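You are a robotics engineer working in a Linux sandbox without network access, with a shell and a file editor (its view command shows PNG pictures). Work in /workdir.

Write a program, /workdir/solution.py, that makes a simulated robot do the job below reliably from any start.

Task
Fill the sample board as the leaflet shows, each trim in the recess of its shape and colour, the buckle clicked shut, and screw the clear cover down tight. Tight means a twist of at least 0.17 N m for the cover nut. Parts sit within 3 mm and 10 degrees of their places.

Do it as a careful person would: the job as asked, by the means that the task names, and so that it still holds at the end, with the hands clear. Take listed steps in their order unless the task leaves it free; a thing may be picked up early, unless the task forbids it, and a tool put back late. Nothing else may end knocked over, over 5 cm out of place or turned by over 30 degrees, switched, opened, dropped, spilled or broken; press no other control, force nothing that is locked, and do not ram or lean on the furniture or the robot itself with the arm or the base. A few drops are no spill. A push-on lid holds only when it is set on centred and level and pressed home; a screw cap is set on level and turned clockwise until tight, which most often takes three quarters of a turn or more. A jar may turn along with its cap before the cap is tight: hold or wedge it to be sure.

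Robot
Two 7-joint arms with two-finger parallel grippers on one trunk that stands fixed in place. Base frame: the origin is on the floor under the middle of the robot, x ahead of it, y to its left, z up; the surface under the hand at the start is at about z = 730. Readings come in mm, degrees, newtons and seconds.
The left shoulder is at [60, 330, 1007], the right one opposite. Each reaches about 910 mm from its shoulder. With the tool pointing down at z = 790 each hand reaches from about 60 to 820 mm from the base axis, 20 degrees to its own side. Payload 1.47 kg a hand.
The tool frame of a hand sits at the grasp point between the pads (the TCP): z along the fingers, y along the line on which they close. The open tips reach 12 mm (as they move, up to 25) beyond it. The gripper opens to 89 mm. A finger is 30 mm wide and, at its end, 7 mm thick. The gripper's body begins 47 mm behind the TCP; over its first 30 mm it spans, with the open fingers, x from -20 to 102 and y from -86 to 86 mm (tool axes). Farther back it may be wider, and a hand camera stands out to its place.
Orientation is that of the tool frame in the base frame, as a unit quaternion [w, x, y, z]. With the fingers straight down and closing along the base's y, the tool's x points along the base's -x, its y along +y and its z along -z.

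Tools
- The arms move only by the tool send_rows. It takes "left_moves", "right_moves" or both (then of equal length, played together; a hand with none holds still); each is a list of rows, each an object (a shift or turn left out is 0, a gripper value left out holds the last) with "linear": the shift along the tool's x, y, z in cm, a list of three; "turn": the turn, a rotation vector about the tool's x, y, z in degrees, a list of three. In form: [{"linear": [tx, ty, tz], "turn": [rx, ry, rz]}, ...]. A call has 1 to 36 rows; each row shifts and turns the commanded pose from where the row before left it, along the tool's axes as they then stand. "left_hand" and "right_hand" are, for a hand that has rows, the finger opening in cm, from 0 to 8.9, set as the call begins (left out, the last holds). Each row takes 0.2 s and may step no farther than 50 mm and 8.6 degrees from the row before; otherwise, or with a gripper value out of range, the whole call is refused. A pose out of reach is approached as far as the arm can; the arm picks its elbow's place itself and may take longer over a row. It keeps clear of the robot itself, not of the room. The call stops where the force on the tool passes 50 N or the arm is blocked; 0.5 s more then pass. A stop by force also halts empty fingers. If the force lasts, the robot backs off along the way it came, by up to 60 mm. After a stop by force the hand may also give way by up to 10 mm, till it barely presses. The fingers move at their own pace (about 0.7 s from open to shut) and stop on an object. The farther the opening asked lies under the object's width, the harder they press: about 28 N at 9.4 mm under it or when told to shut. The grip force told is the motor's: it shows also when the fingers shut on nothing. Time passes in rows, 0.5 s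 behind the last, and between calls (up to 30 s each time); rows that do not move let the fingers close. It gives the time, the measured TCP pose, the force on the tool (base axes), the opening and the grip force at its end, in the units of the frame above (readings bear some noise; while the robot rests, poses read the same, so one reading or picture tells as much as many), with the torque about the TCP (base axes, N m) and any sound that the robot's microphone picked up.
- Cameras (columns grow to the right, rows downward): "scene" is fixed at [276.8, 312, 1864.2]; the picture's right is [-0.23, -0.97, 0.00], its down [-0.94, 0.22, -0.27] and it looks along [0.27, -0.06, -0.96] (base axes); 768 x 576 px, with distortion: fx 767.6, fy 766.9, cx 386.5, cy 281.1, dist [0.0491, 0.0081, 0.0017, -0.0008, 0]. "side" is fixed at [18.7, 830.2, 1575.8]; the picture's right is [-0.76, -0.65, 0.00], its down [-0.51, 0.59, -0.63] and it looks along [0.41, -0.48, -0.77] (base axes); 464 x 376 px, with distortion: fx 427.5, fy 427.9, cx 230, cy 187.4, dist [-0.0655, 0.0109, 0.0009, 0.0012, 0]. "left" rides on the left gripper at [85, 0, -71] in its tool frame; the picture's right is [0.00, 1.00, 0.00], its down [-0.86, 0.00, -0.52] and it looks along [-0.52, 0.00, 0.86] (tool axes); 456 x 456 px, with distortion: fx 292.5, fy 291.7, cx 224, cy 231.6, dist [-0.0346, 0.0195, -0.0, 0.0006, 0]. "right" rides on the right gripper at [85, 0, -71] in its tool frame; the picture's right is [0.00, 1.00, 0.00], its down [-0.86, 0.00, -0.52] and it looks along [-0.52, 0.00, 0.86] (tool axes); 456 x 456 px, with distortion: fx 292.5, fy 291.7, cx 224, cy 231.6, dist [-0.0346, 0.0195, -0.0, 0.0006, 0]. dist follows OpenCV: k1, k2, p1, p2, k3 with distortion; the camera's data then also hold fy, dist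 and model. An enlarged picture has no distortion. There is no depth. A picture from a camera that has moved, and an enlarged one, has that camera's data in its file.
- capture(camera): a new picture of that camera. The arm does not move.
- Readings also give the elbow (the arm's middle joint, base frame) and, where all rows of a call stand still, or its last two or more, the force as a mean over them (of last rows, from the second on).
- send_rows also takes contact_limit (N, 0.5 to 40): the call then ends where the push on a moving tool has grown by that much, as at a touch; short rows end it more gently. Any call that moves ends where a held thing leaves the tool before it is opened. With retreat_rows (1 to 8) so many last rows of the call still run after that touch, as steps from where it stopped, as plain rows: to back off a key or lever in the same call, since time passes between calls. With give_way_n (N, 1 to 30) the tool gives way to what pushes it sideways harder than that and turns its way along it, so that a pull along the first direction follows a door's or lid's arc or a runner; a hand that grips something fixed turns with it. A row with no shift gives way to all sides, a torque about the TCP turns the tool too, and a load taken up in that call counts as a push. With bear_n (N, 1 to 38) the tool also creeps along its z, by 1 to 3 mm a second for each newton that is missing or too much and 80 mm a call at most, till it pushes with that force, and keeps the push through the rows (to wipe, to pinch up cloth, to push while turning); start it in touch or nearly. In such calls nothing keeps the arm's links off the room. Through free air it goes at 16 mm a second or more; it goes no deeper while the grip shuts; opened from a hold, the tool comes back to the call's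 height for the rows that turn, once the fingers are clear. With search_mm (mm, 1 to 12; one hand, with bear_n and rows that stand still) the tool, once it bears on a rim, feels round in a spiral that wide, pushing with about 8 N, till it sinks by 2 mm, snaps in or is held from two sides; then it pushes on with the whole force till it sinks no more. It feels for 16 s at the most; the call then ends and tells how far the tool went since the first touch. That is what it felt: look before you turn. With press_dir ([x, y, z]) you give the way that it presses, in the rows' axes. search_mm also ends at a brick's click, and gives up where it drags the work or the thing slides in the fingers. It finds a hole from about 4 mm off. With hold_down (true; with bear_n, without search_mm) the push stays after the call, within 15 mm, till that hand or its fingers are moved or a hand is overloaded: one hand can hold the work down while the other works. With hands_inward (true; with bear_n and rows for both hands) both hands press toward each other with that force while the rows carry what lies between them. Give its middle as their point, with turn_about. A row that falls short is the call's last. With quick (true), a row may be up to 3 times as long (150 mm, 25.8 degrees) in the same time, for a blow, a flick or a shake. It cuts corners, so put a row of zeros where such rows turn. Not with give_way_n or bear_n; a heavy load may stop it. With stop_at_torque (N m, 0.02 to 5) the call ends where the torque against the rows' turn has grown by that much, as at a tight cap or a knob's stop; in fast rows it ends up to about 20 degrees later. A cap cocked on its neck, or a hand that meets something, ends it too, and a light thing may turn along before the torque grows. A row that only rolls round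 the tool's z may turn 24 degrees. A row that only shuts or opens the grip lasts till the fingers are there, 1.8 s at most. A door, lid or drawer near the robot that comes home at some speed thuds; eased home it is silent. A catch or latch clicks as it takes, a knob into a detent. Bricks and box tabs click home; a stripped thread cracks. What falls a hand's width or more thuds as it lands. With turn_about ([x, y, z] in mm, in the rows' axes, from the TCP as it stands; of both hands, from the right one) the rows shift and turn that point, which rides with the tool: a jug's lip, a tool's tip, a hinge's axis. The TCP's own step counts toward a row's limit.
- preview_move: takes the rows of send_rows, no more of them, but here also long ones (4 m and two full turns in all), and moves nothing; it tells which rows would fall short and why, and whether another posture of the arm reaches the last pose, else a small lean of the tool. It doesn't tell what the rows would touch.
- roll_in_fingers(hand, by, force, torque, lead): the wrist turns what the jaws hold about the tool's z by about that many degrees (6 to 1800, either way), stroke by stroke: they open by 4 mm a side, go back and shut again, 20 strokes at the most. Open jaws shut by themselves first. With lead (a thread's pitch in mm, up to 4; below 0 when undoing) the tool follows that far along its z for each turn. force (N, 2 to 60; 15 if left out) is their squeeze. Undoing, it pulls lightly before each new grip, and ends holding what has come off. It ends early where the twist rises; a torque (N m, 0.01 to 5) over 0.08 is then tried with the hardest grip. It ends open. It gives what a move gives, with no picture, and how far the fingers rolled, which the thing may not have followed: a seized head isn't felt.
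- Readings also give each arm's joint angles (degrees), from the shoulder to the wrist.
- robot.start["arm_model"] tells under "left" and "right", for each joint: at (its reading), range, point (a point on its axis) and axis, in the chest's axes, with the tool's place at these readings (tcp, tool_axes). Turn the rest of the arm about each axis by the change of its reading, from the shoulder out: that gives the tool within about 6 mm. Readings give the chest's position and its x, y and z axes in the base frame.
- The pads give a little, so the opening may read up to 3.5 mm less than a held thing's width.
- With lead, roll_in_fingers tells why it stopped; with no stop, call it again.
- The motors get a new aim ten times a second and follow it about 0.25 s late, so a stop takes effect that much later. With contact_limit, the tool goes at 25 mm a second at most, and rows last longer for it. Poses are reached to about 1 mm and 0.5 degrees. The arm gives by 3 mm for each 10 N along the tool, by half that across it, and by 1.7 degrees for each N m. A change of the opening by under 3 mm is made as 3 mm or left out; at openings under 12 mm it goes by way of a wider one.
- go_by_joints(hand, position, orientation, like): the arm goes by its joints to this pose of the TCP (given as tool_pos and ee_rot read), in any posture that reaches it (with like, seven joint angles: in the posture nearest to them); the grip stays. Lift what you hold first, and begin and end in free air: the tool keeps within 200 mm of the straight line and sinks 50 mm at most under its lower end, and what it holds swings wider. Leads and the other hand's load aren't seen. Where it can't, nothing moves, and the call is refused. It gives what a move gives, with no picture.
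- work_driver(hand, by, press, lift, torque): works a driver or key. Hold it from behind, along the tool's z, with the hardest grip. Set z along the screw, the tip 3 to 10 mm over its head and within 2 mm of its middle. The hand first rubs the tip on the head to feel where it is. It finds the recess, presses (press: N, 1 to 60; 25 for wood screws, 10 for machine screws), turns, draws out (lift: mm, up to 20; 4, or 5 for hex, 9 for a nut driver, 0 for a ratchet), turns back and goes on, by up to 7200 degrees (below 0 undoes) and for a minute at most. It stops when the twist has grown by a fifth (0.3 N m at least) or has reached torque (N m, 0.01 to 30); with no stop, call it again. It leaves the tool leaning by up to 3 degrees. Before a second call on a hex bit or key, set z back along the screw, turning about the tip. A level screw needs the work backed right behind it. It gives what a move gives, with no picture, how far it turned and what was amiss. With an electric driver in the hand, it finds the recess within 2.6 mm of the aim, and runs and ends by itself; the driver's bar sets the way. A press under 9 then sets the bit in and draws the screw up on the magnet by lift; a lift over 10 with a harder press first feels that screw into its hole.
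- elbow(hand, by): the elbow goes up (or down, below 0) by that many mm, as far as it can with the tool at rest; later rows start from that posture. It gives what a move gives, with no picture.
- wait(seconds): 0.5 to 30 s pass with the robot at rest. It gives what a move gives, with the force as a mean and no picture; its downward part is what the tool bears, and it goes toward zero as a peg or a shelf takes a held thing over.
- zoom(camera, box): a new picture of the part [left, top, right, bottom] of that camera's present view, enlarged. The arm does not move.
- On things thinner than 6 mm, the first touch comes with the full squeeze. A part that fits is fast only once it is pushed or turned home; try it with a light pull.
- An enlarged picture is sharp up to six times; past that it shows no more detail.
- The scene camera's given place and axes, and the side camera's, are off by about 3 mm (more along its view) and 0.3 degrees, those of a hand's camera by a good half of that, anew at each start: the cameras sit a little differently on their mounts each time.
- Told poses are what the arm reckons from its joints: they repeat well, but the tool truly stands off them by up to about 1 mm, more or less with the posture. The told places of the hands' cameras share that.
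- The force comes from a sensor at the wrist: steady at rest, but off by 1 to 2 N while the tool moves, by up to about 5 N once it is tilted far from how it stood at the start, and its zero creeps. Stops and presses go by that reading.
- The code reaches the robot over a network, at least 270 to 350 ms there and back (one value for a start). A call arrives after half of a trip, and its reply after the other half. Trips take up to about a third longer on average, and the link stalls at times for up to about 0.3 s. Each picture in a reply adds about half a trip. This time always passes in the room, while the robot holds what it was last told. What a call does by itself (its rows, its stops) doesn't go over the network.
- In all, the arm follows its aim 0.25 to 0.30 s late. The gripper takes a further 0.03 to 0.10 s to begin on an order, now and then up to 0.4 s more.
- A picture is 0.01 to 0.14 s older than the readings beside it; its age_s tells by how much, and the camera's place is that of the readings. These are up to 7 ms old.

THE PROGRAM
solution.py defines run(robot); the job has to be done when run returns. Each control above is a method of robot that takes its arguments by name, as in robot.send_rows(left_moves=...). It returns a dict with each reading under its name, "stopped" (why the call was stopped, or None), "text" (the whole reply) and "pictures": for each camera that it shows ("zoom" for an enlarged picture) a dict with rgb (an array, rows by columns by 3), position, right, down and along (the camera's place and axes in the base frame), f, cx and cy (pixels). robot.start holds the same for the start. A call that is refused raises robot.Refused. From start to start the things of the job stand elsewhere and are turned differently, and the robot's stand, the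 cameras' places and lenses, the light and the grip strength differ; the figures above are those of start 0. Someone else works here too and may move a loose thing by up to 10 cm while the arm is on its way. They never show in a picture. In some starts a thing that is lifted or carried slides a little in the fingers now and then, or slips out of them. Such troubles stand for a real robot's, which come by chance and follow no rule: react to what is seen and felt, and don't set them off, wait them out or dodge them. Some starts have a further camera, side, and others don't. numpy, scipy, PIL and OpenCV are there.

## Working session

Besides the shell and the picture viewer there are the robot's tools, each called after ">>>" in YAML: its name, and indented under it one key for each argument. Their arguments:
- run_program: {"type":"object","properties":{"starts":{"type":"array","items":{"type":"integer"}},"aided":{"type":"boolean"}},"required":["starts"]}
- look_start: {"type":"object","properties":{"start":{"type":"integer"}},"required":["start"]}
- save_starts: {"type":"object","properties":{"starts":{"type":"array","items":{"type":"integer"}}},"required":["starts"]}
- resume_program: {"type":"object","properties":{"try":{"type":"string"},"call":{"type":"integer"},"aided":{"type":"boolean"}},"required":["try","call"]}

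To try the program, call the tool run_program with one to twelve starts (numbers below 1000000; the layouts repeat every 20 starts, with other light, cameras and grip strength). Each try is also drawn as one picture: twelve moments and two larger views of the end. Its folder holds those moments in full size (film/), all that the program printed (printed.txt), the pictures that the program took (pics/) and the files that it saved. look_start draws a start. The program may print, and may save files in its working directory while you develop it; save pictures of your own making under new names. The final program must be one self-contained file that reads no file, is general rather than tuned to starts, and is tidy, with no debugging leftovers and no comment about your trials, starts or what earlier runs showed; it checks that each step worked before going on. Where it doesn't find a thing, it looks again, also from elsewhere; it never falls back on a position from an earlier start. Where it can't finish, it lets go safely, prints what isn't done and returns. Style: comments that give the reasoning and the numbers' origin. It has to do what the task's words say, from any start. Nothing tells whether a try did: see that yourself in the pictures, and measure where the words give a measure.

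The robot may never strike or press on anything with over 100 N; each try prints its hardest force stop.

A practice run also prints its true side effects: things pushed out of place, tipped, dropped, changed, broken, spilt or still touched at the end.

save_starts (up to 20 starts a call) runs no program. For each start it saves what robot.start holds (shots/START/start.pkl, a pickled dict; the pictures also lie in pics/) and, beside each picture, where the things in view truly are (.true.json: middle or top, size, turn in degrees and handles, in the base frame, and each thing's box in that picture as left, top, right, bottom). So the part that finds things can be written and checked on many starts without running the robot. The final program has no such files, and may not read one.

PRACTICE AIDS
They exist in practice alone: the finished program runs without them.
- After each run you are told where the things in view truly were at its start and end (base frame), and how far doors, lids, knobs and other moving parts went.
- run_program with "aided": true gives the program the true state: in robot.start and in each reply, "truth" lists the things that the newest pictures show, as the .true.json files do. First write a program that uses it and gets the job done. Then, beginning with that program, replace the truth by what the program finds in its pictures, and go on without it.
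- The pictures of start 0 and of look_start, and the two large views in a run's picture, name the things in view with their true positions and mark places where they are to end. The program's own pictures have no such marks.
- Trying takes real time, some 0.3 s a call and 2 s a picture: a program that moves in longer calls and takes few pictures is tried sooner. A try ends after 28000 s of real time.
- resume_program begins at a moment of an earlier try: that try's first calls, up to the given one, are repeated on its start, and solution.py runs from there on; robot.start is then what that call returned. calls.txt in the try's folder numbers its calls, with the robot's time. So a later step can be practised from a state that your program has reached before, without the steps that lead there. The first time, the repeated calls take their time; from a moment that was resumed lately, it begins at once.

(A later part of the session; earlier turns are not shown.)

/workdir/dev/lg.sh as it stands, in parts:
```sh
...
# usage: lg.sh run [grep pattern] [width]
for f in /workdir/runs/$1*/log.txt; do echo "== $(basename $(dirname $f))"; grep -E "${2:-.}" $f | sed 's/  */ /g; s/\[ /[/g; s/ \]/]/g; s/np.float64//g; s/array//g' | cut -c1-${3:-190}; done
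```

```bash
cd /workdir && cat src/f_*
```

```text
# ---------------------------------------------------------------- handling

class Handler:
    """Looks for things, takes them up and puts them down."""

    def __init__(self, robot):
        self.arms = [Arm(robot, side) for side in ("left", "right")]
        self.cameras = [Camera(robot, name) for name in ("scene", "side")
                        if name in robot.start["pictures"]]
        self.bench = Bench()
        self.ready = False

    @property
    def fitter(self):
        return self.arms[0]

    def get_ready(self):
        for arm in self.arms:
            plain = arm.calibrate() > 0.85
            arm.unfold(arm.rest)
            if not plain:
                arm.calibrate()     # now against another background
        self.survey()
        self.arms.sort(key=lambda arm: norm(self.bench.board[:2, 3] - arm.linkage.shoulder))
        # The board, measured by the hand, shows how far the scene camera's told pose is off.
        scene, as_told = self.cameras[0], self.bench.board
        self.fitter.true_up(self.measure_board(), self.bench.board)
        scene.error = inv(scene.whole.pose) @ self.bench.board @ inv(as_told) @ scene.whole.pose @ scene.error
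        for thing in self.bench.known():
            thing.pose = None
        self.ready = True

    def overviews(self):
        """Pictures of the table: from the fixed cameras, then from each hand as it sweeps round."""
        for camera in self.cameras:
            yield camera.overview(3)
        for arm in self.arms:
            inward = -np.sign(arm.linkage.shoulder[1])
            for heading, distance in ((-20, 400), (15, 330), (50, 400), (35, 580), (5, 560)):
                self.travel(arm, arm.linkage.from_polar(inward * heading, distance, 230, 180), WIDE_OPEN)
                yield arm.look()

    def survey(self, wanted=None):
        """See what has moved, and go on looking until the board and a wanted thing are found."""
        bench = self.bench
        self.stand_back()
        for count, view in enumerate(self.overviews()):
            if count == 0:
                bench.recheck(view)
            bench.survey(view)
            if not bench.is_laid_out():
                continue
            if wanted and wanted.pose is None and wanted is not bench.cover:
                wanted.pose = bench.guess_place(wanted)
            if wanted is None or wanted.pose is not None:
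                return
        if not bench.is_laid_out():
            raise Setback("the board or the rack is nowhere to be seen")
        wanted.not_at.clear()
        raise Setback(f"the {wanted.name} is nowhere to be seen")

    def stand_back(self, but=None):
        for arm in self.arms:
            if arm is not but and apart(arm.aim, arm.rest) > 10:
                try:
                    self.pass_over(arm, arm.rest)
                finally:
                    if arm.pose[2, 3] > 200:
                        arm.unfold(arm.rest)

    def travel(self, arm, goal, gap=None):
        self.stand_back(but=None if arm.wound_up() and not arm.hold and apart(arm.aim, goal) > 150 else arm)
        if apart(arm.aim, arm.rest) < 10:
            with suppress(arm.robot.Refused):
                arm.set_out(goal)
        self.pass_over(arm, goal, gap)
        arm.raise_elbow()

    def pass_over(self, arm, goal, gap=None):
        """Go to a pose with 12 mm to spare over all things, and no higher, in case the load slips."""
        heights = widen(self.bench.heights(arm.hold and arm.hold.thing), 12)
        outline = np.vstack([hand_points(round(arm.gap)), hand_points(round(gap or arm.gap))])
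        if arm.hold:
            outline = np.vstack([outline, apply(arm.hold.pose, arm.hold.thing.shape.points)])
        route = arm.route(arm.aim, goal)
        # Each stretch is tried at five places, and both its ends rise to what it needs.
        needs = np.array([max(pose[2, 3] + 12 - self.bench.headroom(heights, apply(pose, outline))
                              for pose in (between(first, last, share) for share in np.linspace(0, 1, 5)))
                          for first, last in zip(route, route[1:])])
        needs = np.maximum(np.r_[needs[0], needs], np.r_[needs, needs[-1]])
        arch = np.minimum(np.maximum.accumulate(needs), np.maximum.accumulate(needs[::-1])[::-1])
        route = [shift(z=max(z - pose[2, 3], 0)) @ pose for pose, z in zip(route, arch)]
        if gap is not None and route[0][2, 3] > arm.aim[2, 3] + 8:
            arm.move(route.pop(0))      # the fingers must not move while they are down among things
        if not arm.move(*route, goal, gap=gap) or norm((inv(goal) @ arm.pose)[:3, 3]) > 6:
            self.feel_hold(arm)
            raise Setback(f"the {arm.side} hand did not get where it should")

    def hover(self, arm, tool):
        """A pose 45 mm back along the fingers, or higher where things stand in the way."""
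        pose = tool @ shift(z=-45)
        room = self.bench.headroom(widen(self.bench.heights(), 10), apply(pose, hand_points(round(arm.gap))))
        return shift(z=max(8 - room, 0)) @ pose

    def two_views(self, arm, tool, point, radius, gap=None, leaving=False):
        """Pictures of a place from two rolls of the wrist, 70 degrees apart, which give depth."""
        aside = tool @ turn(z=70 if arm.linkage.polar(tool)[3] > 180 else -70)
        views = []
        for pose in (tool, aside) if leaving else (aside, tool):
            self.travel(arm, self.hover(arm, pose), gap)
            views.append(arm.look(point, radius))
        return views

    def wide_views(self, pose, height):
        """Pictures of a large thing from two opposite sides, in which the camera's tilt cancels."""
        arm, views = self.fitter, []
        for roll in (270, 90) if arm.linkage.polar(arm.aim)[3] > 180 else (90, 270):
            self.travel(arm, arm.over(pose, height, roll), WIDE_OPEN)
            views.append(arm.look())
        return views

    def measure_board(self):
        board = shift(z=-self.bench.board[2, 3]) @ self.bench.board
        views = self.wide_views(board, 190)
        fits = [refine_around([view], BOARD, board, 12, (9, 9, 1, 0, 0, 3), 3.0) for view in views]
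        if min(fit.support for fit in fits) < 0.55:
            raise Setback("the board is not where it was")
        self.bench.move_board(between(fits[0].pose, fits[1].pose, 0.5))
        return views

    def track_board(self, views):
        """The board lies loose, so its recesses are measured anew next to each piece of work."""
        masks = [view.blind.copy() for view in views]
        solids = [solid for part in self.bench.known(self.bench.cover) for solid in part.solids]
        if self.fitter.hold:
            solids += self.fitter.hold.thing.shape.at(self.fitter.carried())
        for view in views:
            hide(view, solids, 0.3)
        fit = refine_around(views, BOARD, self.bench.board, 5, (3, 3, 0.3, 0, 0, 1), 1.5, recess_edges)
        for view, mask in zip(views, masks):
            view.blind = mask
        if fit.support < 0.45:
            raise Setback("the board is not where it was")
        self.bench.move_board(fit.pose)

    def locate(self, arm, thing, views):
        """Find a thing's exact pose near where it is thought to lie; in doubt, look from behind too."""
        def search(views):
            for view in views:
                view.slabs = [(hull(solid), solid[:, 2].max()) for solid in self.bench.slabs()]
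                hide(view, [solid for other in self.bench.known(thing) for solid in other.solids
                            if other.top > thing.middle[2] and other in self.bench.parts])
            return find_nearby(views, shape, thing.colour, thing.pose)

        shape = thing.shape
        fit = search(views)
        behind = arm.over(thing.pose, 30, np.clip((arm.linkage.polar(arm.aim)[3] + 180) % 360, 20, 340))
        if fit.support < 0.62 and arm.reaches(behind):
            views = views + self.two_views(arm, behind, thing.middle, shape.radius + 35, 70)
            fit = search(views)
        # The picture on a recess's floor may pass for a thing, but for one that is sunk in the board.
        lowest = BOARD_TOP - RECESS_DEPTH if self.bench.over_board(fit.pose[:3, 3], shape.radius) else 0
        if fit.support < 0.52 or apply(fit.pose, shape.points)[:, 2].min() < lowest - 3:
            thing.lose()
        thing.pose = fit.pose
        if shape is TOGGLE and not overturned(thing):
            thing.pose = cross_hole(views, thing.pose)

    def seize(self, arm, thing, grasp):
        """Come down round a thing, see that it is still there, and shut the jaws."""
        shape = KNOB if thing.shape is COVER else thing.shape
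        height = np.ptp(apply(thing.pose, shape.points)[:, 2])
        self.travel(arm, shift(z=height + 8) @ grasp.tool, grasp.gap)
        arm.move(grasp.tool, pace=4, contact_limit=4)
        if arm.pose[2, 3] > grasp.tool[2, 3] + 2.5:
            raise Setback(f"the fingers met something beside the {thing.name}")
        view = arm.look(apply(thing.pose, shape.middle), shape.radius + 6)
        fit = refine_around([view], shape, thing.pose, 2, (3, 3, 0.2, 0, 0, 0 if shape.round else 3), 1.0)
        if fit.support < 0.35:
            thing.lose()
        arm.grip(0)
        arm.hold = Hold(thing, squared(shape, inv(arm.pose) @ fit.pose), grasp.width)

    def take(self, arm, thing, grasp):
        self.seize(arm, thing, grasp)
        thing.not_at.clear()
        arm.rise(15, pace=5)
        self.feel_hold(arm)

    def feel_hold(self, arm):
        if arm.hold and not arm.has_hold():
            raise Setback(f"the {arm.hold.thing.name} has slipped")

    def see_hold(self, arm):
        """Measure how the held thing sits; gives the picture."""
        shape = arm.hold.thing.shape
        if shape is COVER:
            view = arm.look()
            fit = fit_held_cover(view, arm.pose, arm.carried())
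        else:
            view = arm.look(apply(arm.carried(), shape.middle), shape.radius + 8)
            view.blind[:] = False
            fit = fit_held_part(view, arm.pose, arm.carried(), shape, arm.gap)
        self.feel_hold(arm)
        if fit.support < 0.4:
            raise Setback(f"the {arm.hold.thing.name} has slid in the fingers")
        arm.hold = arm.hold._replace(pose=inv(arm.pose) @ fit.pose)
        return view

    def lower(self, arm, pose, above=6.0, push=3.0):
        """Bring the held thing down to a pose, the last few mm slowly; tell how high it stops."""
        if arm.aim[2, 3] < arm.bringing(pose)[2, 3] + above - 1:
            arm.rise(2.5)
        arm.move(shift(z=above) @ arm.bringing(pose), pace=5, contact_limit=6)
        self.feel_hold(arm)
        arm.move(shift(z=-2.5) @ arm.bringing(pose), pace=1, contact_limit=push)
        self.feel_hold(arm)
        return arm.carried()[2, 3] - pose[2, 3]

    def ease_in(self, pose, step, slack, **how):
        """Lower the held thing into its place, and a step aside if it lands on the rim.

        The jaws centre it, so it is likeliest off along the pads.
        """
        for nudge in ((0, 0), (-1, 0), (1, 0), (0, 1), (0, -1), (-2, 0), (2, 0), (0, 0)):
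            if self.lower(self.fitter, shift(*self.fitter.aim[:2, :2] @ nudge * step) @ pose, **how) < slack:
                return True
        return False

    def put_aside(self, arm, goal):
        thing = arm.hold.thing
        self.travel(arm, shift(z=15) @ arm.bringing(goal))
        self.lower(arm, goal)
        arm.release()
        arm.rise(30)
        rest = 90 * round(tilt_of(goal) / 90) if thing.shape.round else 0
        thing.pose = thing.shape.resting(*thing.middle[:2], 0, bearing(goal[:3, 2]) if rest else yaw_of(goal), rest)

    def fetch(self, thing, seat):
        """Get a thing into the fitter's hand, held so that it can go to a place on the board.

        Gives that place, turned half round if this suits the wrist better and looks the same.
        """
        planner, measured, seen_closely = Planner(self.bench, *self.arms), None, False
        for _ in range(20):
            arm, part, grasp, goal = (planner.next_carry(thing, self.bench.board @ seat, seen_closely)
                                      or planner.mere_look(thing))
            part.failed.append(grasp.tool)      # stays on the list if a setback comes between
            if measured != (arm, part):         # each hand grasps only what its own camera has measured
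                self.locate(arm, part, self.two_views(arm, grasp.tool, part.middle, part.shape.radius + 20, grasp.gap))
                part.failed.pop()
                measured, seen_closely = (arm, part), seen_closely or part is thing
                continue
            if goal is None:
                part.failed.clear()
                part.lose("is where no hand can get at it")
            self.take(arm, part, grasp)
            part.failed.clear()
            if self.bench.over_board(goal[:3, 3]):
                return inv(self.bench.board) @ goal
            self.put_aside(arm, goal)
            measured = None
        raise Setback(f"the {thing.name} could not be got ready")

    def empty_hands(self):
        """Put down what a hand still holds: the cover where it came from, a part on the bare table."""
        for arm in self.arms:
            if arm.hold is None:
                continue
            thing = arm.hold.thing
            if arm.gap > 1.5:
                pose = thing.pose
                for spot in itertools.islice(filter(arm.has_handy, self.bench.free_spots(thing)), thing.shape is not COVER):
                    pose = shift(*spot - thing.middle[:2], -thing.floor) @ pose
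                with suppress(Setback):
                    self.pass_over(arm, shift(z=20) @ arm.bringing(pose))
                    arm.rise(-25, pace=2, contact_limit=3)
                arm.grip(arm.gap + RELEASE)
            arm.hold = thing.pose = None
```

```bash
cd /workdir && cat src/g_*; cat dev/h1.py dev/e4.py
```

```text
# ---------------------------------------------------------------- the job

TRIES = 8           # setbacks after which a thing is given up
TIGHT = 0.19        # N m: the 0.17 that is asked, and 0.02 for the sensor's noise
NUT_GRIP = 6 + tip_reach(NUT.width)     # the TCP over a nut's foot, with the tips on its knurl


def is_over_seat(shape, off):
    """The task allows 3 mm and 10 degrees; a third of that is kept for errors of measurement."""
    return norm(off[:2, 3]) < 2 and abs(wrap(yaw_of(off), 180 if shape.round else 360)) < 6


def sits_home(shape, off):
    """Whether a trim is down in its recess.  On the rim, one side at least lies 3 mm too high."""
    highest = apply(off, shape.points * (1, 1, 0))[:, 2].max()
    return is_over_seat(shape, off) and highest < 1.5 and tilt_of(off) < 6


def fit_in_recess(views, shape, seat):
    freedom = (3, 3, 2, 6, 6, 0 if shape.round else 6)
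    return best_of(refine(views, shape, shift(z=z) @ seat, freedom, 1.5, edges=proud_edges) for z in (0, 2))


class Job(Handler):
    """The leaflet's steps.  Each one checks its own result and raises Setback if it is wanting."""

    def __init__(self, robot):
        super().__init__(robot)
        bench = self.bench
        self.troubles = (Setback, robot.Refused)
        # For each thing, its step and what has to be done before it.
        self.steps = {trim: (self.seat_trim, []) for trim in bench.trims}
        self.steps[bench.plug] = self.shut_buckle, [bench.socket]
        self.steps[bench.cover] = self.lay_cover, bench.trims + [bench.plug]
        self.steps.update({nut: (self.screw_down, [bench.cover]) for nut in bench.nuts})

    def next_thing(self):
        for thing, (_, before) in self.steps.items():
            if not thing.done and thing.setbacks < TRIES and all(other.done for other in before):
                return thing
        return None

    def work(self):
        upset = True
        while thing := self.next_thing():
            try:
                if not self.ready:
                    self.get_ready()
                if upset or thing.pose is None:
                    self.empty_hands()
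                    self.survey(thing)
                self.steps[thing][0](thing)
                thing.done, upset = True, False
            except self.troubles as trouble:
                print(f"Setback with the {thing.name}: {trouble}.")
                thing.setbacks, upset = thing.setbacks + 1, True

    def finish(self):
        for tidy_up in (self.empty_hands, self.stand_back):
            with suppress(*self.troubles):
                tidy_up()
        undone = [thing.name for thing in self.steps if not thing.done]
        print(f"Not done: {', '.join(undone)}." if undone else "The board is filled and its cover is tight.")

    # ---- trims

    def is_seated(self, trim, tool=None):
        """Look closely at a trim that is in its recess or on it."""
        arm, bench = self.fitter, self.bench
        trim.pose = bench.board @ trim.seat
        views = self.two_views(arm, arm.over(trim.pose, 30) if tool is None else tool, trim.middle, 60,
                               60 if tool is None else None, leaving=True)
        self.track_board(views)
        seat = bench.board @ trim.seat
        fit = fit_in_recess(views, trim.shape, seat)
        if fit.support < 0.58:      # an empty recess has under half of its trim's edges
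            self.locate(arm, trim, views)
            return False
        trim.pose = cross_hole(views, fit.pose) if trim.shape is TOGGLE else fit.pose
        trim.placed = trim.done = sits_home(trim.shape, inv(seat) @ trim.pose)
        return trim.done

    def bring_over(self, seat, height):
        """Hold a thing over a place on the board and measure both from there, so that errors cancel."""
        arm = self.fitter
        self.travel(arm, shift(z=height) @ arm.bringing(self.bench.board @ seat))
        self.track_board([arm.look(apply(self.bench.board @ seat, (0, 0, 3)), 70)])
        self.see_hold(arm)

    def seat_trim(self, trim):
        arm, bench = self.fitter, self.bench
        self.uncover()
        if apart(trim.pose, bench.board @ trim.seat) < 3 and self.is_seated(trim):
            return
        for _ in range(3):
            trim.seat = self.fetch(trim, trim.seat)
            self.bring_over(trim.seat, 18)
            # The rim stops it 3 mm up; finger tips that hold it low stop it on the way down.
            tips = inv(arm.hold.pose)[2, 3] - tip_reach(arm.gap)
            slack = np.clip(RECESS_DEPTH - tips / 2, 1.5, 2.4)
            self.ease_in(bench.board @ trim.seat, 0.6, slack)
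            arm.release()
            if self.is_seated(trim, arm.aim) or self.slide_off_rim(trim) or self.slide_off_rim(trim):
                return
        raise Setback("it does not go into its recess")

    def slide_off_rim(self, trim):
        """Move a trim that hangs on the rim toward its low side; True if it then sits."""
        arm, off = self.fitter, inv(self.bench.board @ trim.seat) @ trim.pose
        if not (is_over_seat(trim.shape, off) and tilt_of(off) > 2):
            return False
        for grasp in Planner(self.bench, *self.arms).with_room(trim, square_grasps(trim)):
            if arm.reaches(grasp.tool):
                self.seize(arm, trim, grasp)
                arm.move(shift(*1.3 * trim.pose[:2, 2] / norm(trim.pose[:2, 2])) @ arm.aim @ turn(z=wrap(yaw_of(off), 180)), pace=0.5)
                arm.release()
                return self.is_seated(trim, arm.aim)
        return False

    def check_trims(self):
        """Later work may have disturbed a trim: look over them all, and closer where in doubt."""
        bench = self.bench
        views, doubtful = self.measure_board(), []
        for trim in bench.trims:
            fit = fit_in_recess(views, trim.shape, trim.pose)
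            if fit.support < 0.55 or not sits_home(trim.shape, inv(trim.pose) @ fit.pose):
                doubtful.append(trim)
        for trim in doubtful:
            trim.placed = trim.done = False
            self.seat_trim(trim)
        if doubtful:
            self.measure_board()

    # ---- the buckle

    def plug_offset(self):
        """How far the plug's middle stands from the socket's, as measured."""
        arm, socket, plug = self.fitter, self.bench.socket, self.bench.plug
        buckle = socket.pose @ shift(15, 0, 5)
        views = self.two_views(arm, arm.over(buckle, 25, arm.linkage.polar(arm.aim)[3]), buckle[:3, 3], 60, 70, True)
        self.track_board(views)
        found = fit_in_recess(views, SOCKET, socket.pose)
        for view in views:
            hide(view, [apply(found.pose, SOCKET.points)], 0.3)
        fit = best_of(refine(views, PLUG, found.pose @ shift(out) @ PLUG_HOME, (3, 1, 0.3, 0, 0, 3), 1.5,
                             found.pose[:3, :3]) for out in range(0, 32, 2))
        if min(found.support, fit.support) < 0.5:
            plug.lose()
        plug.pose = fit.pose
        return (inv(found.pose) @ fit.pose)[0, 3]

    def start_plug(self, plug):
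        """Lay the plug before the mouth, where the board sets its height, and slide it in."""
        arm, bench = self.fitter, self.bench
        before = bench.socket.seat @ shift(SOCKET_HALF + PLUG_HALF + 3, 0, RECESS_DEPTH)
        self.fetch(plug, before)
        self.bring_over(before, 18)
        self.lower(arm, bench.board @ before, above=12)
        arm.release()
        # The edges of the half-shut fingers push its head; the prongs start to bend 2.5 mm from home.
        behind = bench.board @ before @ shift(PLUG_HALF + 15.5 + 4, 0, 2.5 + tip_reach(14))
        tool = self.squarely(behind, (0, 180))
        self.travel(arm, shift(z=12) @ tool, 14)
        if not arm.move(tool, pace=4, contact_limit=4):
            raise Setback("the fingers met something behind the plug")
        arm.move(shift(*-behind[:3, 0] * (4 + apart(before, plug.seat) - 2.5)) @ tool, pace=3, contact_limit=3)
        plug.pose, plug.placed = bench.board @ plug.seat, True

    def squarely(self, pose, yaws):
        """The hand straight down at a pose, at the one of two yaws that is easiest on the wrist."""
        return min((pose @ turn(z=yaw) @ DOWN for yaw in yaws),
                   key=lambda tool: abs(self.fitter.linkage.polar(tool)[3] - 180))

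    def shut_buckle(self, plug):
        """A push would slide the light board away, so the jaws squeeze the buckle end to end."""
        arm, socket = self.fitter, self.bench.socket
        if not plug.placed:
            self.start_plug(plug)
        length = self.plug_offset() + SOCKET_HALF + PLUG_HALF
        shut = PLUG_HOME[0, 3] + SOCKET_HALF + PLUG_HALF
        if length > WIDE_OPEN - 6:
            plug.placed = False
            raise Setback("it did not enter the socket")

        def spanning(gap):
            """The finger at the socket's tail stays in place as the gap shrinks."""
            return self.squarely(socket.pose @ shift(gap / 2 - SOCKET_HALF, 0, RECESS_DEPTH + 2 + tip_reach(gap)),
                                 (90, -90))

        self.travel(arm, shift(z=20) @ spanning(length), length + 8)
        if not arm.move(spanning(length), pace=3, contact_limit=5):
            raise Setback("the fingers met something beside the buckle")
        arm.sounds = ""
        for gap in np.arange(length, shut, -3):
            arm.move(spanning(gap), gap=gap)
        arm.move(spanning(shut), gap=shut - SQUEEZE)
        arm.send([arm.aim] * 3)
        arm.grip(length + 8)
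        # Unless they catch, the prongs push the plug out again by 1 to 2.5 mm.
        if self.plug_offset() > PLUG_HOME[0, 3] + (1.0 if "snap" in arm.sounds else 0.35):
            raise Setback("the buckle did not click")
        self.is_seated(socket)

    # ---- the cover

    def measure_cover(self):
        cover = self.bench.cover
        views = self.wide_views(cover.pose, 160)
        fit = plainer(*(refine_around(views, COVER, cover.pose, 10, freedom, 3.0)
                        for freedom in ((9, 9, 9, 0, 0, 5), ANY_WAY)))
        if fit.support < 0.5:
            cover.lose()
        cover.pose = fit.pose

    def carry_cover(self, goal):
        """Bring the cover 20 mm over a pose, or over its half turn, which looks the same; gives which."""
        arm, cover, width = self.fitter, self.bench.cover, KNOB.width
        self.measure_cover()
        # With the hand along the cover, its camera sees three sides of the frame.
        grasp = shift(z=KNOB.free + tip_reach(width)) @ DOWN
        ways = [(cover.pose @ turn(z=first), goal @ turn(z=last))
                for first, last in itertools.product((0, 180), repeat=2)]
        ways = [way for way in ways if all(arm.reaches(pose @ grasp) for pose in way)]
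        if not ways:
            raise Setback("the hand cannot get at the cover's knob")

        def swing(way):
            heading, _, _, roll = (arm.linkage.polar(way[1] @ grasp) - arm.linkage.polar(way[0] @ grasp))[:4]
            return abs(heading + roll)

        cover.pose, goal = min(ways, key=swing)
        self.take(arm, cover, Grasp(cover.pose @ grasp, width, width + 16, "square"))
        self.travel(arm, shift(z=20) @ arm.bringing(goal))
        return goal

    def uncover(self):
        """A cover that has slipped onto the board goes back while there is work under it."""
        bench, arm = self.bench, self.fitter
        if bench.cover_came_from is not None and bench.covered():
            self.lower(arm, self.carry_cover(bench.cover_came_from))
            arm.release()

    def lay_cover(self, cover):
        arm, bench = self.fitter, self.bench
        if not bench.covered():
            bench.cover_came_from = cover.pose
        self.check_trims()
        seat = inv(bench.board) @ self.carry_cover(bench.board @ cover.seat)
        # The studs' chamfers catch the holes from 1.9 mm off, which a turn of 0.65 degrees uses up.
        nudges = [turn(z=spin) for spin in (0, 0.5, -0.5, 0, 1, -1)] + [shift(*xy) for xy in arc(1.5, 0, 270, step=90)]
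        for nudge in nudges:
            fit = refine([self.see_hold(arm)], BOARD, bench.board, (3, 3, 0.3, 0, 0, 1))
            goal = (fit.pose if fit.support > 0.6 else bench.board) @ seat
            if self.lower(arm, goal @ nudge, above=STUD.height + 3) < 3:
                break
            arm.move(shift(z=20) @ arm.bringing(goal), pace=8)
        else:
            raise Setback("its holes do not find the studs")
        arm.release()
        self.measure_cover()
        off = inv(goal) @ cover.pose
        if norm(off[:2, 3]) > 4 or off[2, 3] > 3.5 or tilt_of(off) > 1.2:
            raise Setback("it does not lie on the posts")
        cover.placed = True

    # ---- the nuts

    def set_on_stud(self, nut):
        arm, bench = self.fitter, self.bench
        seat = self.fetch(nut, nut.seat)
        stud = bench.board @ seat @ shift(z=-COVER_THICK)
        self.travel(arm, arm.bringing(stud @ shift(z=STUD.height + 22)))
        fit = refine_around([arm.look(apply(stud, STUD.middle), 20)], STUD, stud, 4, (3, 3, 0.3, 0, 0, 0), 1.0)
        if fit.support < 0.45:
            raise Setback("its stud is not where it was")
        self.see_hold(arm)
        if not self.ease_in(fit.pose @ shift(z=THREAD_START), step=1.0, slack=3, above=8, push=6):
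            raise Setback("it does not go over its stud")
        arm.rise(-3, pace=1, contact_limit=6)
        arm.release()
        nut.placed = True

    def free_rolls(self, nut):
        """The longest range of the wrist's roll over a nut in which the hand meets nothing."""
        arm, heights = self.fitter, widen(self.bench.heights(nut), 5)

        def is_free(roll):
            hand = apply(arm.over(nut.pose, NUT_GRIP, roll), hand_points(32))
            return self.bench.headroom(heights, hand) > 0

        runs = [list(rolls) for free, rolls in itertools.groupby(range(335, 34, -10), is_free) if free]
        if max(map(len, runs), default=0) < 9:
            raise Setback("there is no room to turn it")
        return max(runs, key=len)

    def grip_nut(self, nut, roll):
        """Wind the open hand back, measure the nut and grip it on its axis.

        Gives the twist that the mere grip puts on it.
        """
        arm, views = self.fitter, []
        for stop in (roll - 70, roll):
            arm.roll(arm.linkage.polar(arm.aim)[3] - stop)
            views.append(arm.look(nut.middle, 22))
        fit = best_of(refine(views, NUT, shift(z=z) @ level(*nut.pose[:3, 3], 0), (3, 3, 3, 0, 0, 0))
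                      for z in (0, -2, 2, 4))
        if fit.support < 0.5:
            nut.lose()
        nut.pose = fit.pose
        arm.move(arm.over(nut.pose, NUT_GRIP, roll))
        at_rest = arm.moment[2]
        arm.grip(NUT.width - SQUEEZE)
        return arm.moment[2] - at_rest

    def turn_nut(self, angle, pace, torque):
        """Turn the gripped nut and let go; True if the twist rose by that torque on the way."""
        arm = self.fitter
        resisted = not arm.roll(angle, pace, stop_at_torque=float(torque)) and "torque" in arm.stopped
        arm.grip(32)
        return resisted

    def screw_down(self, nut):
        arm = self.fitter
        if not nut.placed:
            self.set_on_stud(nut)
        first, *_, last = self.free_rolls(nut)
        around = arm.over(nut.pose, NUT_GRIP, np.clip(arm.linkage.polar(arm.aim)[3], last, first))
        if apart(arm.aim, around) > 10 or abs(wrap(yaw_of(arm.aim) - yaw_of(around))) > 10:
            self.travel(arm, shift(z=20) @ around, 32)
        if not arm.move(around, pace=4, gap=32, contact_limit=5):
            raise Setback("the fingers met something beside it")
        seat = self.bench.board @ nut.seat
        # From the thread's start it is 5.5 turns down to the cover.
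        for _ in range(10 * 360 // (first - last)):
            self.grip_nut(nut, first)
            height = nut.pose[2, 3] - seat[2, 3]
            if height > 4:
                arm.rise(-1.2)      # about 4 N, for the thread to take
            # Running free, it takes under 0.04 N m.
            if not self.turn_nut(first - last, 20, 0.08):
                continue
            if height > 2.5:
                print(f"The {nut.name} binds too early; turning it back.")
                self.grip_nut(nut, last + 70)
                self.turn_nut(last + 70 - first, 20, 0.3)
                continue
            # The pads slip on the knurl near 0.26 N m, which keeps the thread from harm.
            self.grip_nut(nut, first)
            self.turn_nut(80, 4, 0.3)
            if self.turn_nut(60, 2, max(TIGHT - self.grip_nut(nut, first), 0.05)):
                return
        raise Setback("it does not come tight")


def run(robot):
    job = Job(robot)
    try:
        job.work()
    finally:
        job.finish()

# ---- dev harness
import pickle, time, os, traceback, sys, functools
np.set_printoptions(precision=2,suppress=True,linewidth=200)
class H: spent={}; f=None; t0=time.time(); n=0; truth={}; clock=0; depth=0; calls=0; job=None
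def log(*a):
    if H.f is None: H.f=open('log.txt','w')
    print(f'{H.calls:4d} {H.clock:5.0f}'+' '*H.depth,*a,file=H.f,flush=True)
def show(pose): return 'None' if pose is None else f'{pose[:3,3]} yaw {wrap(yaw_of(pose)):.1f} tilt {tilt_of(pose):.1f}'
def vs_truth(thing,pose):
    if not H.truth or thing.shape in (NUT,PLUG,COVER): return ''
    m=apply(pose,thing.shape.middle); t=min(H.truth,key=lambda t:norm(np.array(t['centre'])-(0,0,730)-m))
    return f"truth err {m-t['centre']+(0,0,730)} {wrap(yaw_of(pose)-t['yaw']+(90 if thing.shape is SOCKET else 0),180):.0f} tilt {t['tilt']}"
class Spy:
    def __init__(s,robot): s.r=robot; s.start=robot.start; s.Refused=robot.Refused
    def __getattr__(s,k):
        def call(**kw):
            t=time.time()
            try: r=getattr(s.r,k)(**kw)
            except s.Refused as e: log('!! REFUSED',k,e); raise
            H.spent[k]=H.spent.get(k,0)+time.time()-t; H.last=r; H.calls+=1; H.clock=r.get('clock',H.clock)
            if k=='zoom' and r.get('truth'): H.truth=r['truth'] if isinstance(r['truth'],list) else r['truth']['things']
            for l in r['text'].splitlines():
                if 'heard' in l: log('!!',l)
            known=('clock','left_','right_','left joints','right joints','chest','heard','stopped','picture','stops so far')
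            odd=[l for l in r['text'].splitlines() if l.strip() and not l.startswith(known)]
            if odd and k=='send_rows' and not r.get('stopped'): log('!! text',odd)
            if r.get('stopped') and not ('contact_limit' in kw or 'stop_at_torque' in kw) or 'left the' in str(r.get('stopped')): log('!! stopped',k,r['stopped'])
            return r
        return call
def hook(cls,name,after=None,before=None):
    f=getattr(cls,name)
    def g(*a,**k):
        b=before(*a,**k) if before else None
        try: r=f(*a,**k)
        except Setback as e:
            if not hasattr(e,"logged"):
                e.logged=1; log('!! SETBACK in',name,e,sups())
                if name=='pass_over': log('!! goal',show(a[2]),'at',show(a[1].pose),a[1].joints)
            raise
        if after: after(r,b,*a,**k)
        return r
    setattr(cls,name,g)
def keepview(v,b,s,*a,**k):
    H.n+=1; v.n=H.n; os.makedirs('views',exist_ok=True)
    pickle.dump(dict(rgb=cv2.imencode('.png',v.rgb)[1],pose=v.pose,focal=v.focal,centre=v.centre,blind=np.packbits(v.blind),table=v.table,tool=getattr(s,'pose',None),gap=getattr(s,'gap',None),held=s.hold.pose if getattr(s,'hold',None) else None,board=H.job.bench.board,rack=H.job.bench.rack,truth=H.truth,poses={t.name:t.pose for t in H.job.bench.known()}),open(f'views/{H.n}.pkl','wb'))
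_best_of=best_of; H.sup=[]
def best_of(fits):
    f=_best_of(fits); fr=sys._getframe(1).f_code.co_name
    if fr not in ('likeliest','<listcomp>'): H.sup.append(round(float(f.support),2))
    return f
def sups(): s,H.sup=H.sup,[]; return f'sup {s[-4:]} view {H.n}'
_print=print
def print(*a,**k):
    _print(*a,**k)
    if 'file' not in k and str(a[0]).strip(): log('!! PRINT',*a)
hook(Arm,'look',keepview); hook(Camera,'overview',lambda v,b,s,n: keepview(v,b,s) if n==3 else None)
hook(Arm,'calibrate',lambda r,b,s: log('cal',s.side,round(r,2),s.camera.error[:3,3]))
hook(Arm,'raise_elbow',lambda r,b,s: log('elbow',b.round(),'->',s.joints.round()) if b is not s.joints and abs(s.joints[2])>30 else None,lambda s:s.joints)
hook(Arm,'true_up',lambda r,b,s,*a: log('true up',rotation_of(inv(b)@s.camera.error)),lambda s,*a:s.camera.error)
hook(Handler,'__init__',lambda r,b,s,robot: setattr(H,'job',s))
hook(Bench,'recheck',lambda r,b,s,v: log('recheck lost',[t.name for t in b if t.pose is None],'board',s.board is not None),lambda s,v:s.known())
hook(Bench,'survey',lambda r,b,s,v: log('survey',show(s.board),'missing',[p.name for p in s.parts+[s.cover] if p.pose is None],sups()))
hook(Handler,'pass_over')
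hook(Arm,'set_out',lambda r,b,s,g: log('set out',s.side,s.linkage.polar(s.pose).round(),s.joints.round()))
hook(Handler,'measure_board',lambda r,b,s: log('board',show(s.bench.board),sups()))
hook(Handler,'track_board',lambda r,b,s,V: log('  track',apply(s.bench.board@inv(b),s.fitter.pose[:3,3])-s.fitter.pose[:3,3],round(yaw_of(s.bench.board)-yaw_of(b),2),sups()),lambda s,*a:s.bench.board)
hook(Handler,'locate',lambda r,b,s,arm,t,V: log(' locate',t.name,show(t.pose),'moved',t.middle-b,vs_truth(t,t.pose),sups()),lambda s,arm,t,V:t.middle)
hook(Handler,'seize',lambda r,b,s,arm,t,g: log(' take',t.name,arm.side,g.kind,'polar',arm.linkage.polar(g.tool).round(),'gap',round(g.gap),round(g.width,1),arm.gap,H.last[arm.side+'_grip_force'],'N held',arm.hold.pose[:3,3],'F',arm.force,sups()))
hook(Handler,'take'); hook(Handler,'put_aside',lambda r,b,s,arm,g: log(' aside',show(g)))
hook(Job,'slide_off_rim',lambda r,b,s,t: log('!! slide',r))
hook(Bench,'guess_place',lambda r,b,s,t: log('!! guess',t.name,show(r)))
hook(Planner,'mere_look',lambda r,b,s,t: log('!! mere look',t.name,show(t.pose)))
hook(Handler,'see_hold',lambda r,b,s,arm: log('  hold',(arm.hold.pose-b)[:3,3],rotation_of(arm.hold.pose@inv(b)),vs_truth(arm.hold.thing,arm.carried()),sups()),lambda s,arm:arm.hold.pose)
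hook(Handler,'lower',lambda r,b,s,arm,pose,*a,**k: log('  lower',(inv(pose)@arm.carried())[:3,3],round(wrap(yaw_of(arm.carried())-yaw_of(pose)),1),'F',arm.force))
hook(Handler,'empty_hands',lambda r,b,s: log('emptied',b) if b else None,lambda s:[(a.hold.thing.name,a.gap) for a in s.arms if a.hold])
hook(Job,'is_seated',lambda r,b,s,t,*a: log('SEATED' if r else '!! NOT seated',t.name,show(inv(s.bench.board@t.seat)@t.pose),vs_truth(t,t.pose),sups()))
hook(Job,'plug_offset',lambda r,b,s: log('plug offset',round(r,2),'gap before',b,show(inv(s.bench.socket.pose)@s.bench.plug.pose),sups()),lambda s:(H.squeezed if hasattr(H,'squeezed') else None))
hook(Arm,'grip',None,lambda s,g: setattr(H,'squeezed',(s.gap,H.last.get(s.side+'_grip_force'),s.force)))
hook(Job,'start_plug',lambda r,b,s,p: log('pushed',(inv(s.bench.socket.pose)@s.fitter.pose)[:3,3]-(38.3,0,0),s.fitter.force,s.fitter.stopped))
hook(Job,'measure_cover',lambda r,b,s: log('cover',show(s.bench.cover.pose),'rel',show(inv(s.bench.board)@s.bench.cover.pose),sups()))
hook(Job,'grip_nut',lambda r,b,s,n,roll: log('  nut',n.pose[:3,3]-(s.bench.board@n.seat)[:3,3],roll,'preload',round(r,2),s.fitter.gap,sups()))
hook(Job,'turn_nut',lambda r,b,s,*a: log('  turn',a,r,round(b-s.fitter.linkage.polar(s.fitter.pose)[3]),H.squeezed),lambda s,*a:s.fitter.linkage.polar(s.fitter.pose)[3])
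hook(Job,'set_on_stud',lambda r,b,s,n: log('on stud',n.pose[:3,3]-(s.bench.board@n.seat)[:3,3],sups()))
for _n in ('seat_trim','shut_buckle','lay_cover','screw_down','check_trims'): hook(Job,_n,lambda r,b,s,*a,_n=_n: log('DONE',_n,*[t.name for t in a]) if _n!='seat_trim' else None)
_fit_in_recess=fit_in_recess
def fit_in_recess(V,shape,seat):
    f=_fit_in_recess(V,shape,seat)
    if sys._getframe(1).f_code.co_name=='check_trims': log('  check',show(inv(seat)@f.pose),round(f.support,2),sits_home(shape,inv(seat)@f.pose))
    return f
def prepare(job): pass
def run(robot):
    try:
        job=Job(Spy(robot)); prepare(job)
        try: job.work()
        finally: job.finish()
    except Exception: log('!!',traceback.format_exc())
    log('real',round(time.time()-H.t0),{k:round(v) for k,v in H.spent.items()},'cpu',round(time.process_time()))
    _print(' '*3000)
# practice: let go of each part once over an awkward place
_fetch=Handler.fetch
def fetch(s,thing,seat):
    r=_fetch(s,thing,seat)
    if thing not in H.dropped and thing in H.todrop:
        H.dropped.append(thing); arm,b,rng=s.fitter,s.bench,H.rng
        kind=rng.choice(H.kinds)
        if kind=='gap':
            p=apply(b.rack,(-115,rng.uniform(-70,30),0)); q=apply(inv(b.board),p); q[0]=148+(q[0]-148)*rng.uniform(0,1); p=apply(b.board,q)
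        elif kind=='rack': p=apply(b.rack,(rng.uniform(-115,20),rng.uniform(-100,20),0))
        else: p=apply(b.board,(rng.uniform(-100,150),rng.uniform(-107,90),0))
        log('!! DROP',thing.name,kind)
        way=rng.choice((0,25))
        s.travel(arm,arm.over(shift(p[0],p[1]-way,0),75,np.clip(arm.linkage.polar(arm.aim)[3],60,300)))
        arm.move(shift(y=2*way,z=.01)@arm.aim,gap=arm.gap+15); arm.rise(30); arm.grip(0); s.feel_hold(arm)
    return r
Handler.fetch=fetch
def prepare(job):
    b=job.bench; H.dropped=[]; H.rng=np.random.default_rng(int(job.cameras[0].whole.focal*1000))
    H.kinds=['gap','gap','rack','rack','board']; H.todrop=b.parts
    job.steps={t:job.steps[t] for t in b.trims+[b.plug]}
```

```bash
cd /workdir && ls runs | tail -5; f=$(ls -d runs/027*51*); sed 's/  */ /g; s/\[ /[/g; s/ \]/]/g; s/np.float64//g; s/array//g' $f/log.txt | awk '$1>=355 && $1<=800' | grep -v -E "set out|track|recheck|elbow|SETBACK" | cut -c1-200
```

```text
026_start53
026_start56
027_start51
027_start53
027_start56
 362 744 survey [415.06 149.92 1.11] yaw -89.9 tilt 0.0 missing [] sup [0.78, 0.58, 0.61] view 80
 362 744 !! mere look 38 mm strap ring [357.49 -24.33 -0.] yaw 98.1 tilt 0.0
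 368 768 locate 38 mm strap ring [357.24 -22.38 0.59] yaw 80.8 tilt 0.0 moved [-0.25 1.95 0.59] truth err [-0.76 -0.38 0.59] -0 tilt 180 sup [0.12, 0.12, 0.11, 0.66] view 82
 372 781 locate 38 mm ladder buckle [402.72 -74.89 19.23] yaw -91.2 tilt 0.0 moved [-0.58 -0.06 0.23] truth err [-0.28 0.11 0.23] -0 tilt 0 sup [0.1, 0.11, 0.19, 0.82] view 84
 376 790 take 38 mm ladder buckle left square polar [-50. 530. 45. 49. 0. -0.] gap 58 46.0 45.8 27.8 N held [-0.27 -0. 26.04] F [0.5 -1. -0.3] sup [0.91] view 85
 380 800 lower [0.41 0.3 0.36] -0.2 F [0.4 -0.8 -0.5]
 382 802 aside [245. -30. 0.] yaw -17.8 tilt 0.0
 382 802 !! mere look 38 mm strap ring [357.24 -22.38 0.59] yaw 80.8 tilt 0.0
 386 813 locate 38 mm strap ring [357.19 -22.3 0.7] yaw 80.9 tilt 0.0 moved [-0.04 0.08 0.11] truth err [-0.81 -0.3 0.7] -0 tilt 180 sup [0.13, 0.18, 0.77, 0.78] view 87
 386 813 !! mere look 38 mm strap ring [357.19 -22.3 0.7] yaw 80.9 tilt 0.0
 386 813 !! PRINT Setback with the 38 mm strap ring: the 38 mm strap ring is where no hand can get at it.
 398 826 survey [415.06 149.92 1.11] yaw -89.9 tilt 0.0 missing [] sup [0.83, 0.59] view 88
 404 848 locate 38 mm ladder buckle [245.06 -30.28 0.78] yaw -17.8 tilt 0.0 moved [-0.43 -0.45 0.78] truth err [0.06 -0.28 0.78] 0 tilt 0 sup [0.15, 0.18, 0.74, 0.75] view 90
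 408 864 take 38 mm ladder buckle left square polar [-63. 405. 28. 45. 0. -0.] gap 55 42.9 42.7 27.9 N held [1.19 0. 27.45] F [0.5 -0.6 -0.7] sup [0.91] view 91
 412 874 lower [-0.49 -0.57 0.15] 0.2 F [0.5 -0.6 -0.1]
 414 876 aside [245. 70. 0.] yaw 80.4 tilt 0.0
 422 894 !! PRINT Setback with the 38 mm strap ring: the 38 mm strap ring is not where it was.
 433 906 survey [415.06 149.92 1.11] yaw -89.9 tilt 0.0 missing [] sup [0.83, 0.54] view 96
 439 928 locate 38 mm ladder buckle [245.02 69.55 0.65] yaw 80.8 tilt 0.0 moved [-0.45 0.13 0.65] truth err [0.02 0.55 0.65] -0 tilt 0 sup [0.14, 0.19, 0.72, 0.73] view 98
 443 940 take 38 mm ladder buckle left square polar [-55. 319. 28. 135. 0. 0.] gap 55 42.9 42.7 28.1 N held [-0.01 0. 26.79] F [0.5 -0.4 -0.6] sup [0.92] view 99
 447 949 lower [0.24 0.14 0.51] 0.3 F [0.7 -0.1 -0.3]
 449 951 aside [245. -30. 0.] yaw 72.2 tilt 0.0
 457 969 !! PRINT Setback with the 38 mm strap ring: the 38 mm strap ring is not where it was.
 468 979 survey [415.06 149.92 1.11] yaw -89.9 tilt 0.0 missing [] sup [0.83, 0.53] view 104
 474 1003 locate 38 mm ladder buckle [245.14 -30.17 0.93] yaw 72.9 tilt 0.0 moved [0.22 -0.43 0.93] truth err [0.14 -0.17 0.93] -0 tilt 0 sup [0.16, 0.18, 0.8, 0.82] view 106
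 478 1013 take 38 mm ladder buckle left square polar [-63. 405. 28. 316. -0. -0.] gap 55 42.9 42.7 27.7 N held [0.12 -0. 27.38] F [1. -0.4 -0.9] sup [0.92] view 107
 482 1025 lower [-0.02 -0.21 0.62] 0.2 F [0.4 -0.4 0.1]
 484 1028 aside [245. 45. 0.] yaw -102.0 tilt 0.0
 492 1045 !! PRINT Setback with the 38 mm strap ring: the 38 mm strap ring is not where it was.
 504 1061 survey [415.06 149.92 1.11] yaw -89.9 tilt 0.0 missing [] sup [0.83, 0.66, 0.61] view 112
 510 1086 locate 38 mm ladder buckle [244.71 45.36 0.58] yaw -101.9 tilt 0.0 moved [-0.09 0.29 0.58] truth err [-0.29 0.36 0.58] 0 tilt 0 sup [0.18, 0.17, 0.75, 0.76] view 114
 519 1115 locate 38 mm ladder buckle [244.56 45.26 0.48] yaw -101.7 tilt 0.0 moved [-0.15 -0.1 -0.1] truth err [-0.44 0.26 0.48] 0 tilt 0 sup [0.16, 0.11, 0.19, 0.81] view 116
 528 1144 locate 38 mm ladder buckle [244.7 45.5 -0.13] yaw -101.8 tilt 0.0 moved [0.15 0.24 -0.62] truth err [-0.3 0.5 -0.13] 0 tilt 0 sup [0.18, 0.18, 0.77, 0.78] view 118
 537 1174 locate 38 mm ladder buckle [244.72 45.14 0.31] yaw -101.6 tilt 0.0 moved [0.01 -0.35 0.45] truth err [-0.28 0.14 0.31] 0 tilt 0 sup [0.15, 0.12, 0.19, 0.81] view 120
 541 1189 take 38 mm ladder buckle left rough polar [-57. 338. 25. 90. 0. 0.] gap 70 57.8 58.1 27.8 N held [-0.21 -1.25 25.47] F [0.4 -0.6 -0.7] sup [0.92] view 121
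 545 1198 lower [0.12 -0.21 0.33] -0.1 F [0.8 -0.9 -0.6]
 547 1200 aside [295. -55. 0.] yaw -58.6 tilt 0.0
 556 1219 !! PRINT Setback with the 38 mm strap ring: the 38 mm strap ring is not where it was.
 568 1234 survey [415.06 149.92 1.11] yaw -89.9 tilt 0.0 missing [] sup [0.83, 0.6] view 126
 574 1258 locate 38 mm ladder buckle [294.75 -55.19 0.29] yaw -58.6 tilt 0.0 moved [-0.13 0.01 0.29] truth err [-0.25 -0.19 0.29] 0 tilt 0 sup [0.15, 0.11, 0.18, 0.83] view 128
 578 1271 take 38 mm ladder buckle left rough polar [-59. 450. 25. 135. 0. 0.] gap 70 57.8 58.1 27.7 N held [-0.7 -1.26 25.1] F [0.6 -0.9 -0.8] sup [0.91] view 129
 582 1279 lower [0.44 0.44 0.31] 0.2 F [0.6 -0.4 -0.2]
 584 1282 aside [245. 20. 0.] yaw -59.2 tilt 0.0
 592 1300 !! PRINT Setback with the 38 mm strap ring: the 38 mm strap ring is not where it was.
 604 1316 survey [415.06 149.92 1.11] yaw -89.9 tilt 0.0 missing [] sup [0.83, 0.59] view 134
 610 1340 locate 38 mm ladder buckle [245.21 19.72 0.62] yaw -58.9 tilt 0.0 moved [-0.39 -0.13 0.62] truth err [-0.79 -0.28 0.62] 0 tilt 0 sup [0.12, 0.17, 0.77, 0.77] view 136
 614 1355 take 38 mm ladder buckle left square polar [-59. 361. 28. 270. -0. -0.] gap 58 46.0 45.8 27.8 N held [0.54 0. 26.34] F [0.8 -0.6 -0.9] sup [0.92] view 137
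 618 1366 lower [-0.62 0.22 0.76] -0.2 F [0.4 -0.2 0.1]
 620 1368 aside [295. -55. 0.] yaw 166.4 tilt 0.0
 628 1386 !! PRINT Setback with the 38 mm strap ring: the 38 mm strap ring is not where it was.
 640 1401 survey [415.06 149.92 1.11] yaw -89.9 tilt 0.0 missing [] sup [0.83, 0.55] view 142
 646 1426 locate 25 mm strap ring [465.61 -211.14 19.71] yaw -90.9 tilt 0.0 moved [-0.65 -0.28 0.71] truth err [-0.39 -0.14 0.71] 0 tilt 0 sup [0.11, 0.11, 0.19, 0.83] view 144
 650 1433 take 25 mm strap ring left square polar [-53. 676. 46. 322. -0. -0.] gap 39 27.0 26.9 27.7 N held [-0.02 0. 26.75] F [0.7 -1. -0.7] sup [0.97] view 145
 651 1435 !! DROP 25 mm strap ring rack
 655 1441 !! PRINT Setback with the 25 mm strap ring: the 25 mm strap ring has slipped.
 655 1441 emptied [('25 mm strap ring', 0.0)]
 667 1454 survey [415.06 149.92 1.11] yaw -89.9 tilt 0.0 missing [] sup [0.84, 0.58, 0.63] view 146
 674 1480 locate buckle socket [214.89 -112.73 0.72] yaw -92.5 tilt 0.0 moved [-0.59 -0.02 0.82] truth err [-0.11 0.27 0.37] -0 tilt 90 sup [0.1, 0.18, 0.72, 0.74] view 148
 678 1492 take buckle socket left square polar [-71. 469. 30. 338. -0. -0.] gap 44 32.0 31.8 27.9 N held [-0.42 0. 29.31] F [0.6 -1.1 -0.7] sup [0.89] view 149
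 682 1503 lower [-0.04 0.53 0.99] -0.1 F [0.7 -0.7 -0.4]
 684 1506 aside [245. -180. -0.1] yaw 154.9 tilt 0.0
 692 1525 !! PRINT Setback with the 25 mm strap ring: the 25 mm strap ring is not where it was.
 704 1540 survey [415.06 149.92 1.11] yaw -89.9 tilt 0.0 missing [] sup [0.84, 0.55, 0.58] view 154
 714 1582 !! PRINT Setback with the 25 mm strap ring: the 25 mm strap ring is not where it was.
 726 1606 survey [415.06 149.92 1.11] yaw -89.9 tilt 0.0 missing [] sup [0.84, 0.61, 0.62] view 159
 733 1633 locate buckle socket [245. -180.67 0.62] yaw 154.9 tilt 0.0 moved [0.18 -0.17 0.72] truth err [-0. 0.33 0.27] -0 tilt 90 sup [0.09, 0.19, 0.73, 0.75] view 161
 737 1641 take buckle socket left square polar [-70. 543. 30. 45. 0. -0.] gap 44 32.0 31.8 28.0 N held [-0.18 0. 28.94] F [0.8 -0.9 -0.5] sup [0.86] view 162
 741 1651 lower [-0.11 0.05 1.16] -0.1 F [0.9 -1.1 -0.1]
 743 1654 aside [320. -205. -0.1] yaw -109.1 tilt 0.0
 747 1663 !! PRINT Setback with the 25 mm strap ring: the 25 mm strap ring is not where it was.
 759 1678 survey [415.06 149.92 1.11] yaw -89.9 tilt 0.0 missing [] sup [0.84, 0.57, 0.55] view 165
 769 1716 !! PRINT Setback with the 25 mm strap ring: the 25 mm strap ring is not where it was.
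 781 1734 survey [415.06 149.92 1.11] yaw -89.9 tilt 0.0 missing [] sup [0.84, 0.6, 0.57] view 170
 791 1774 !! PRINT Setback with the 25 mm strap ring: the 25 mm strap ring is not where it was.
```

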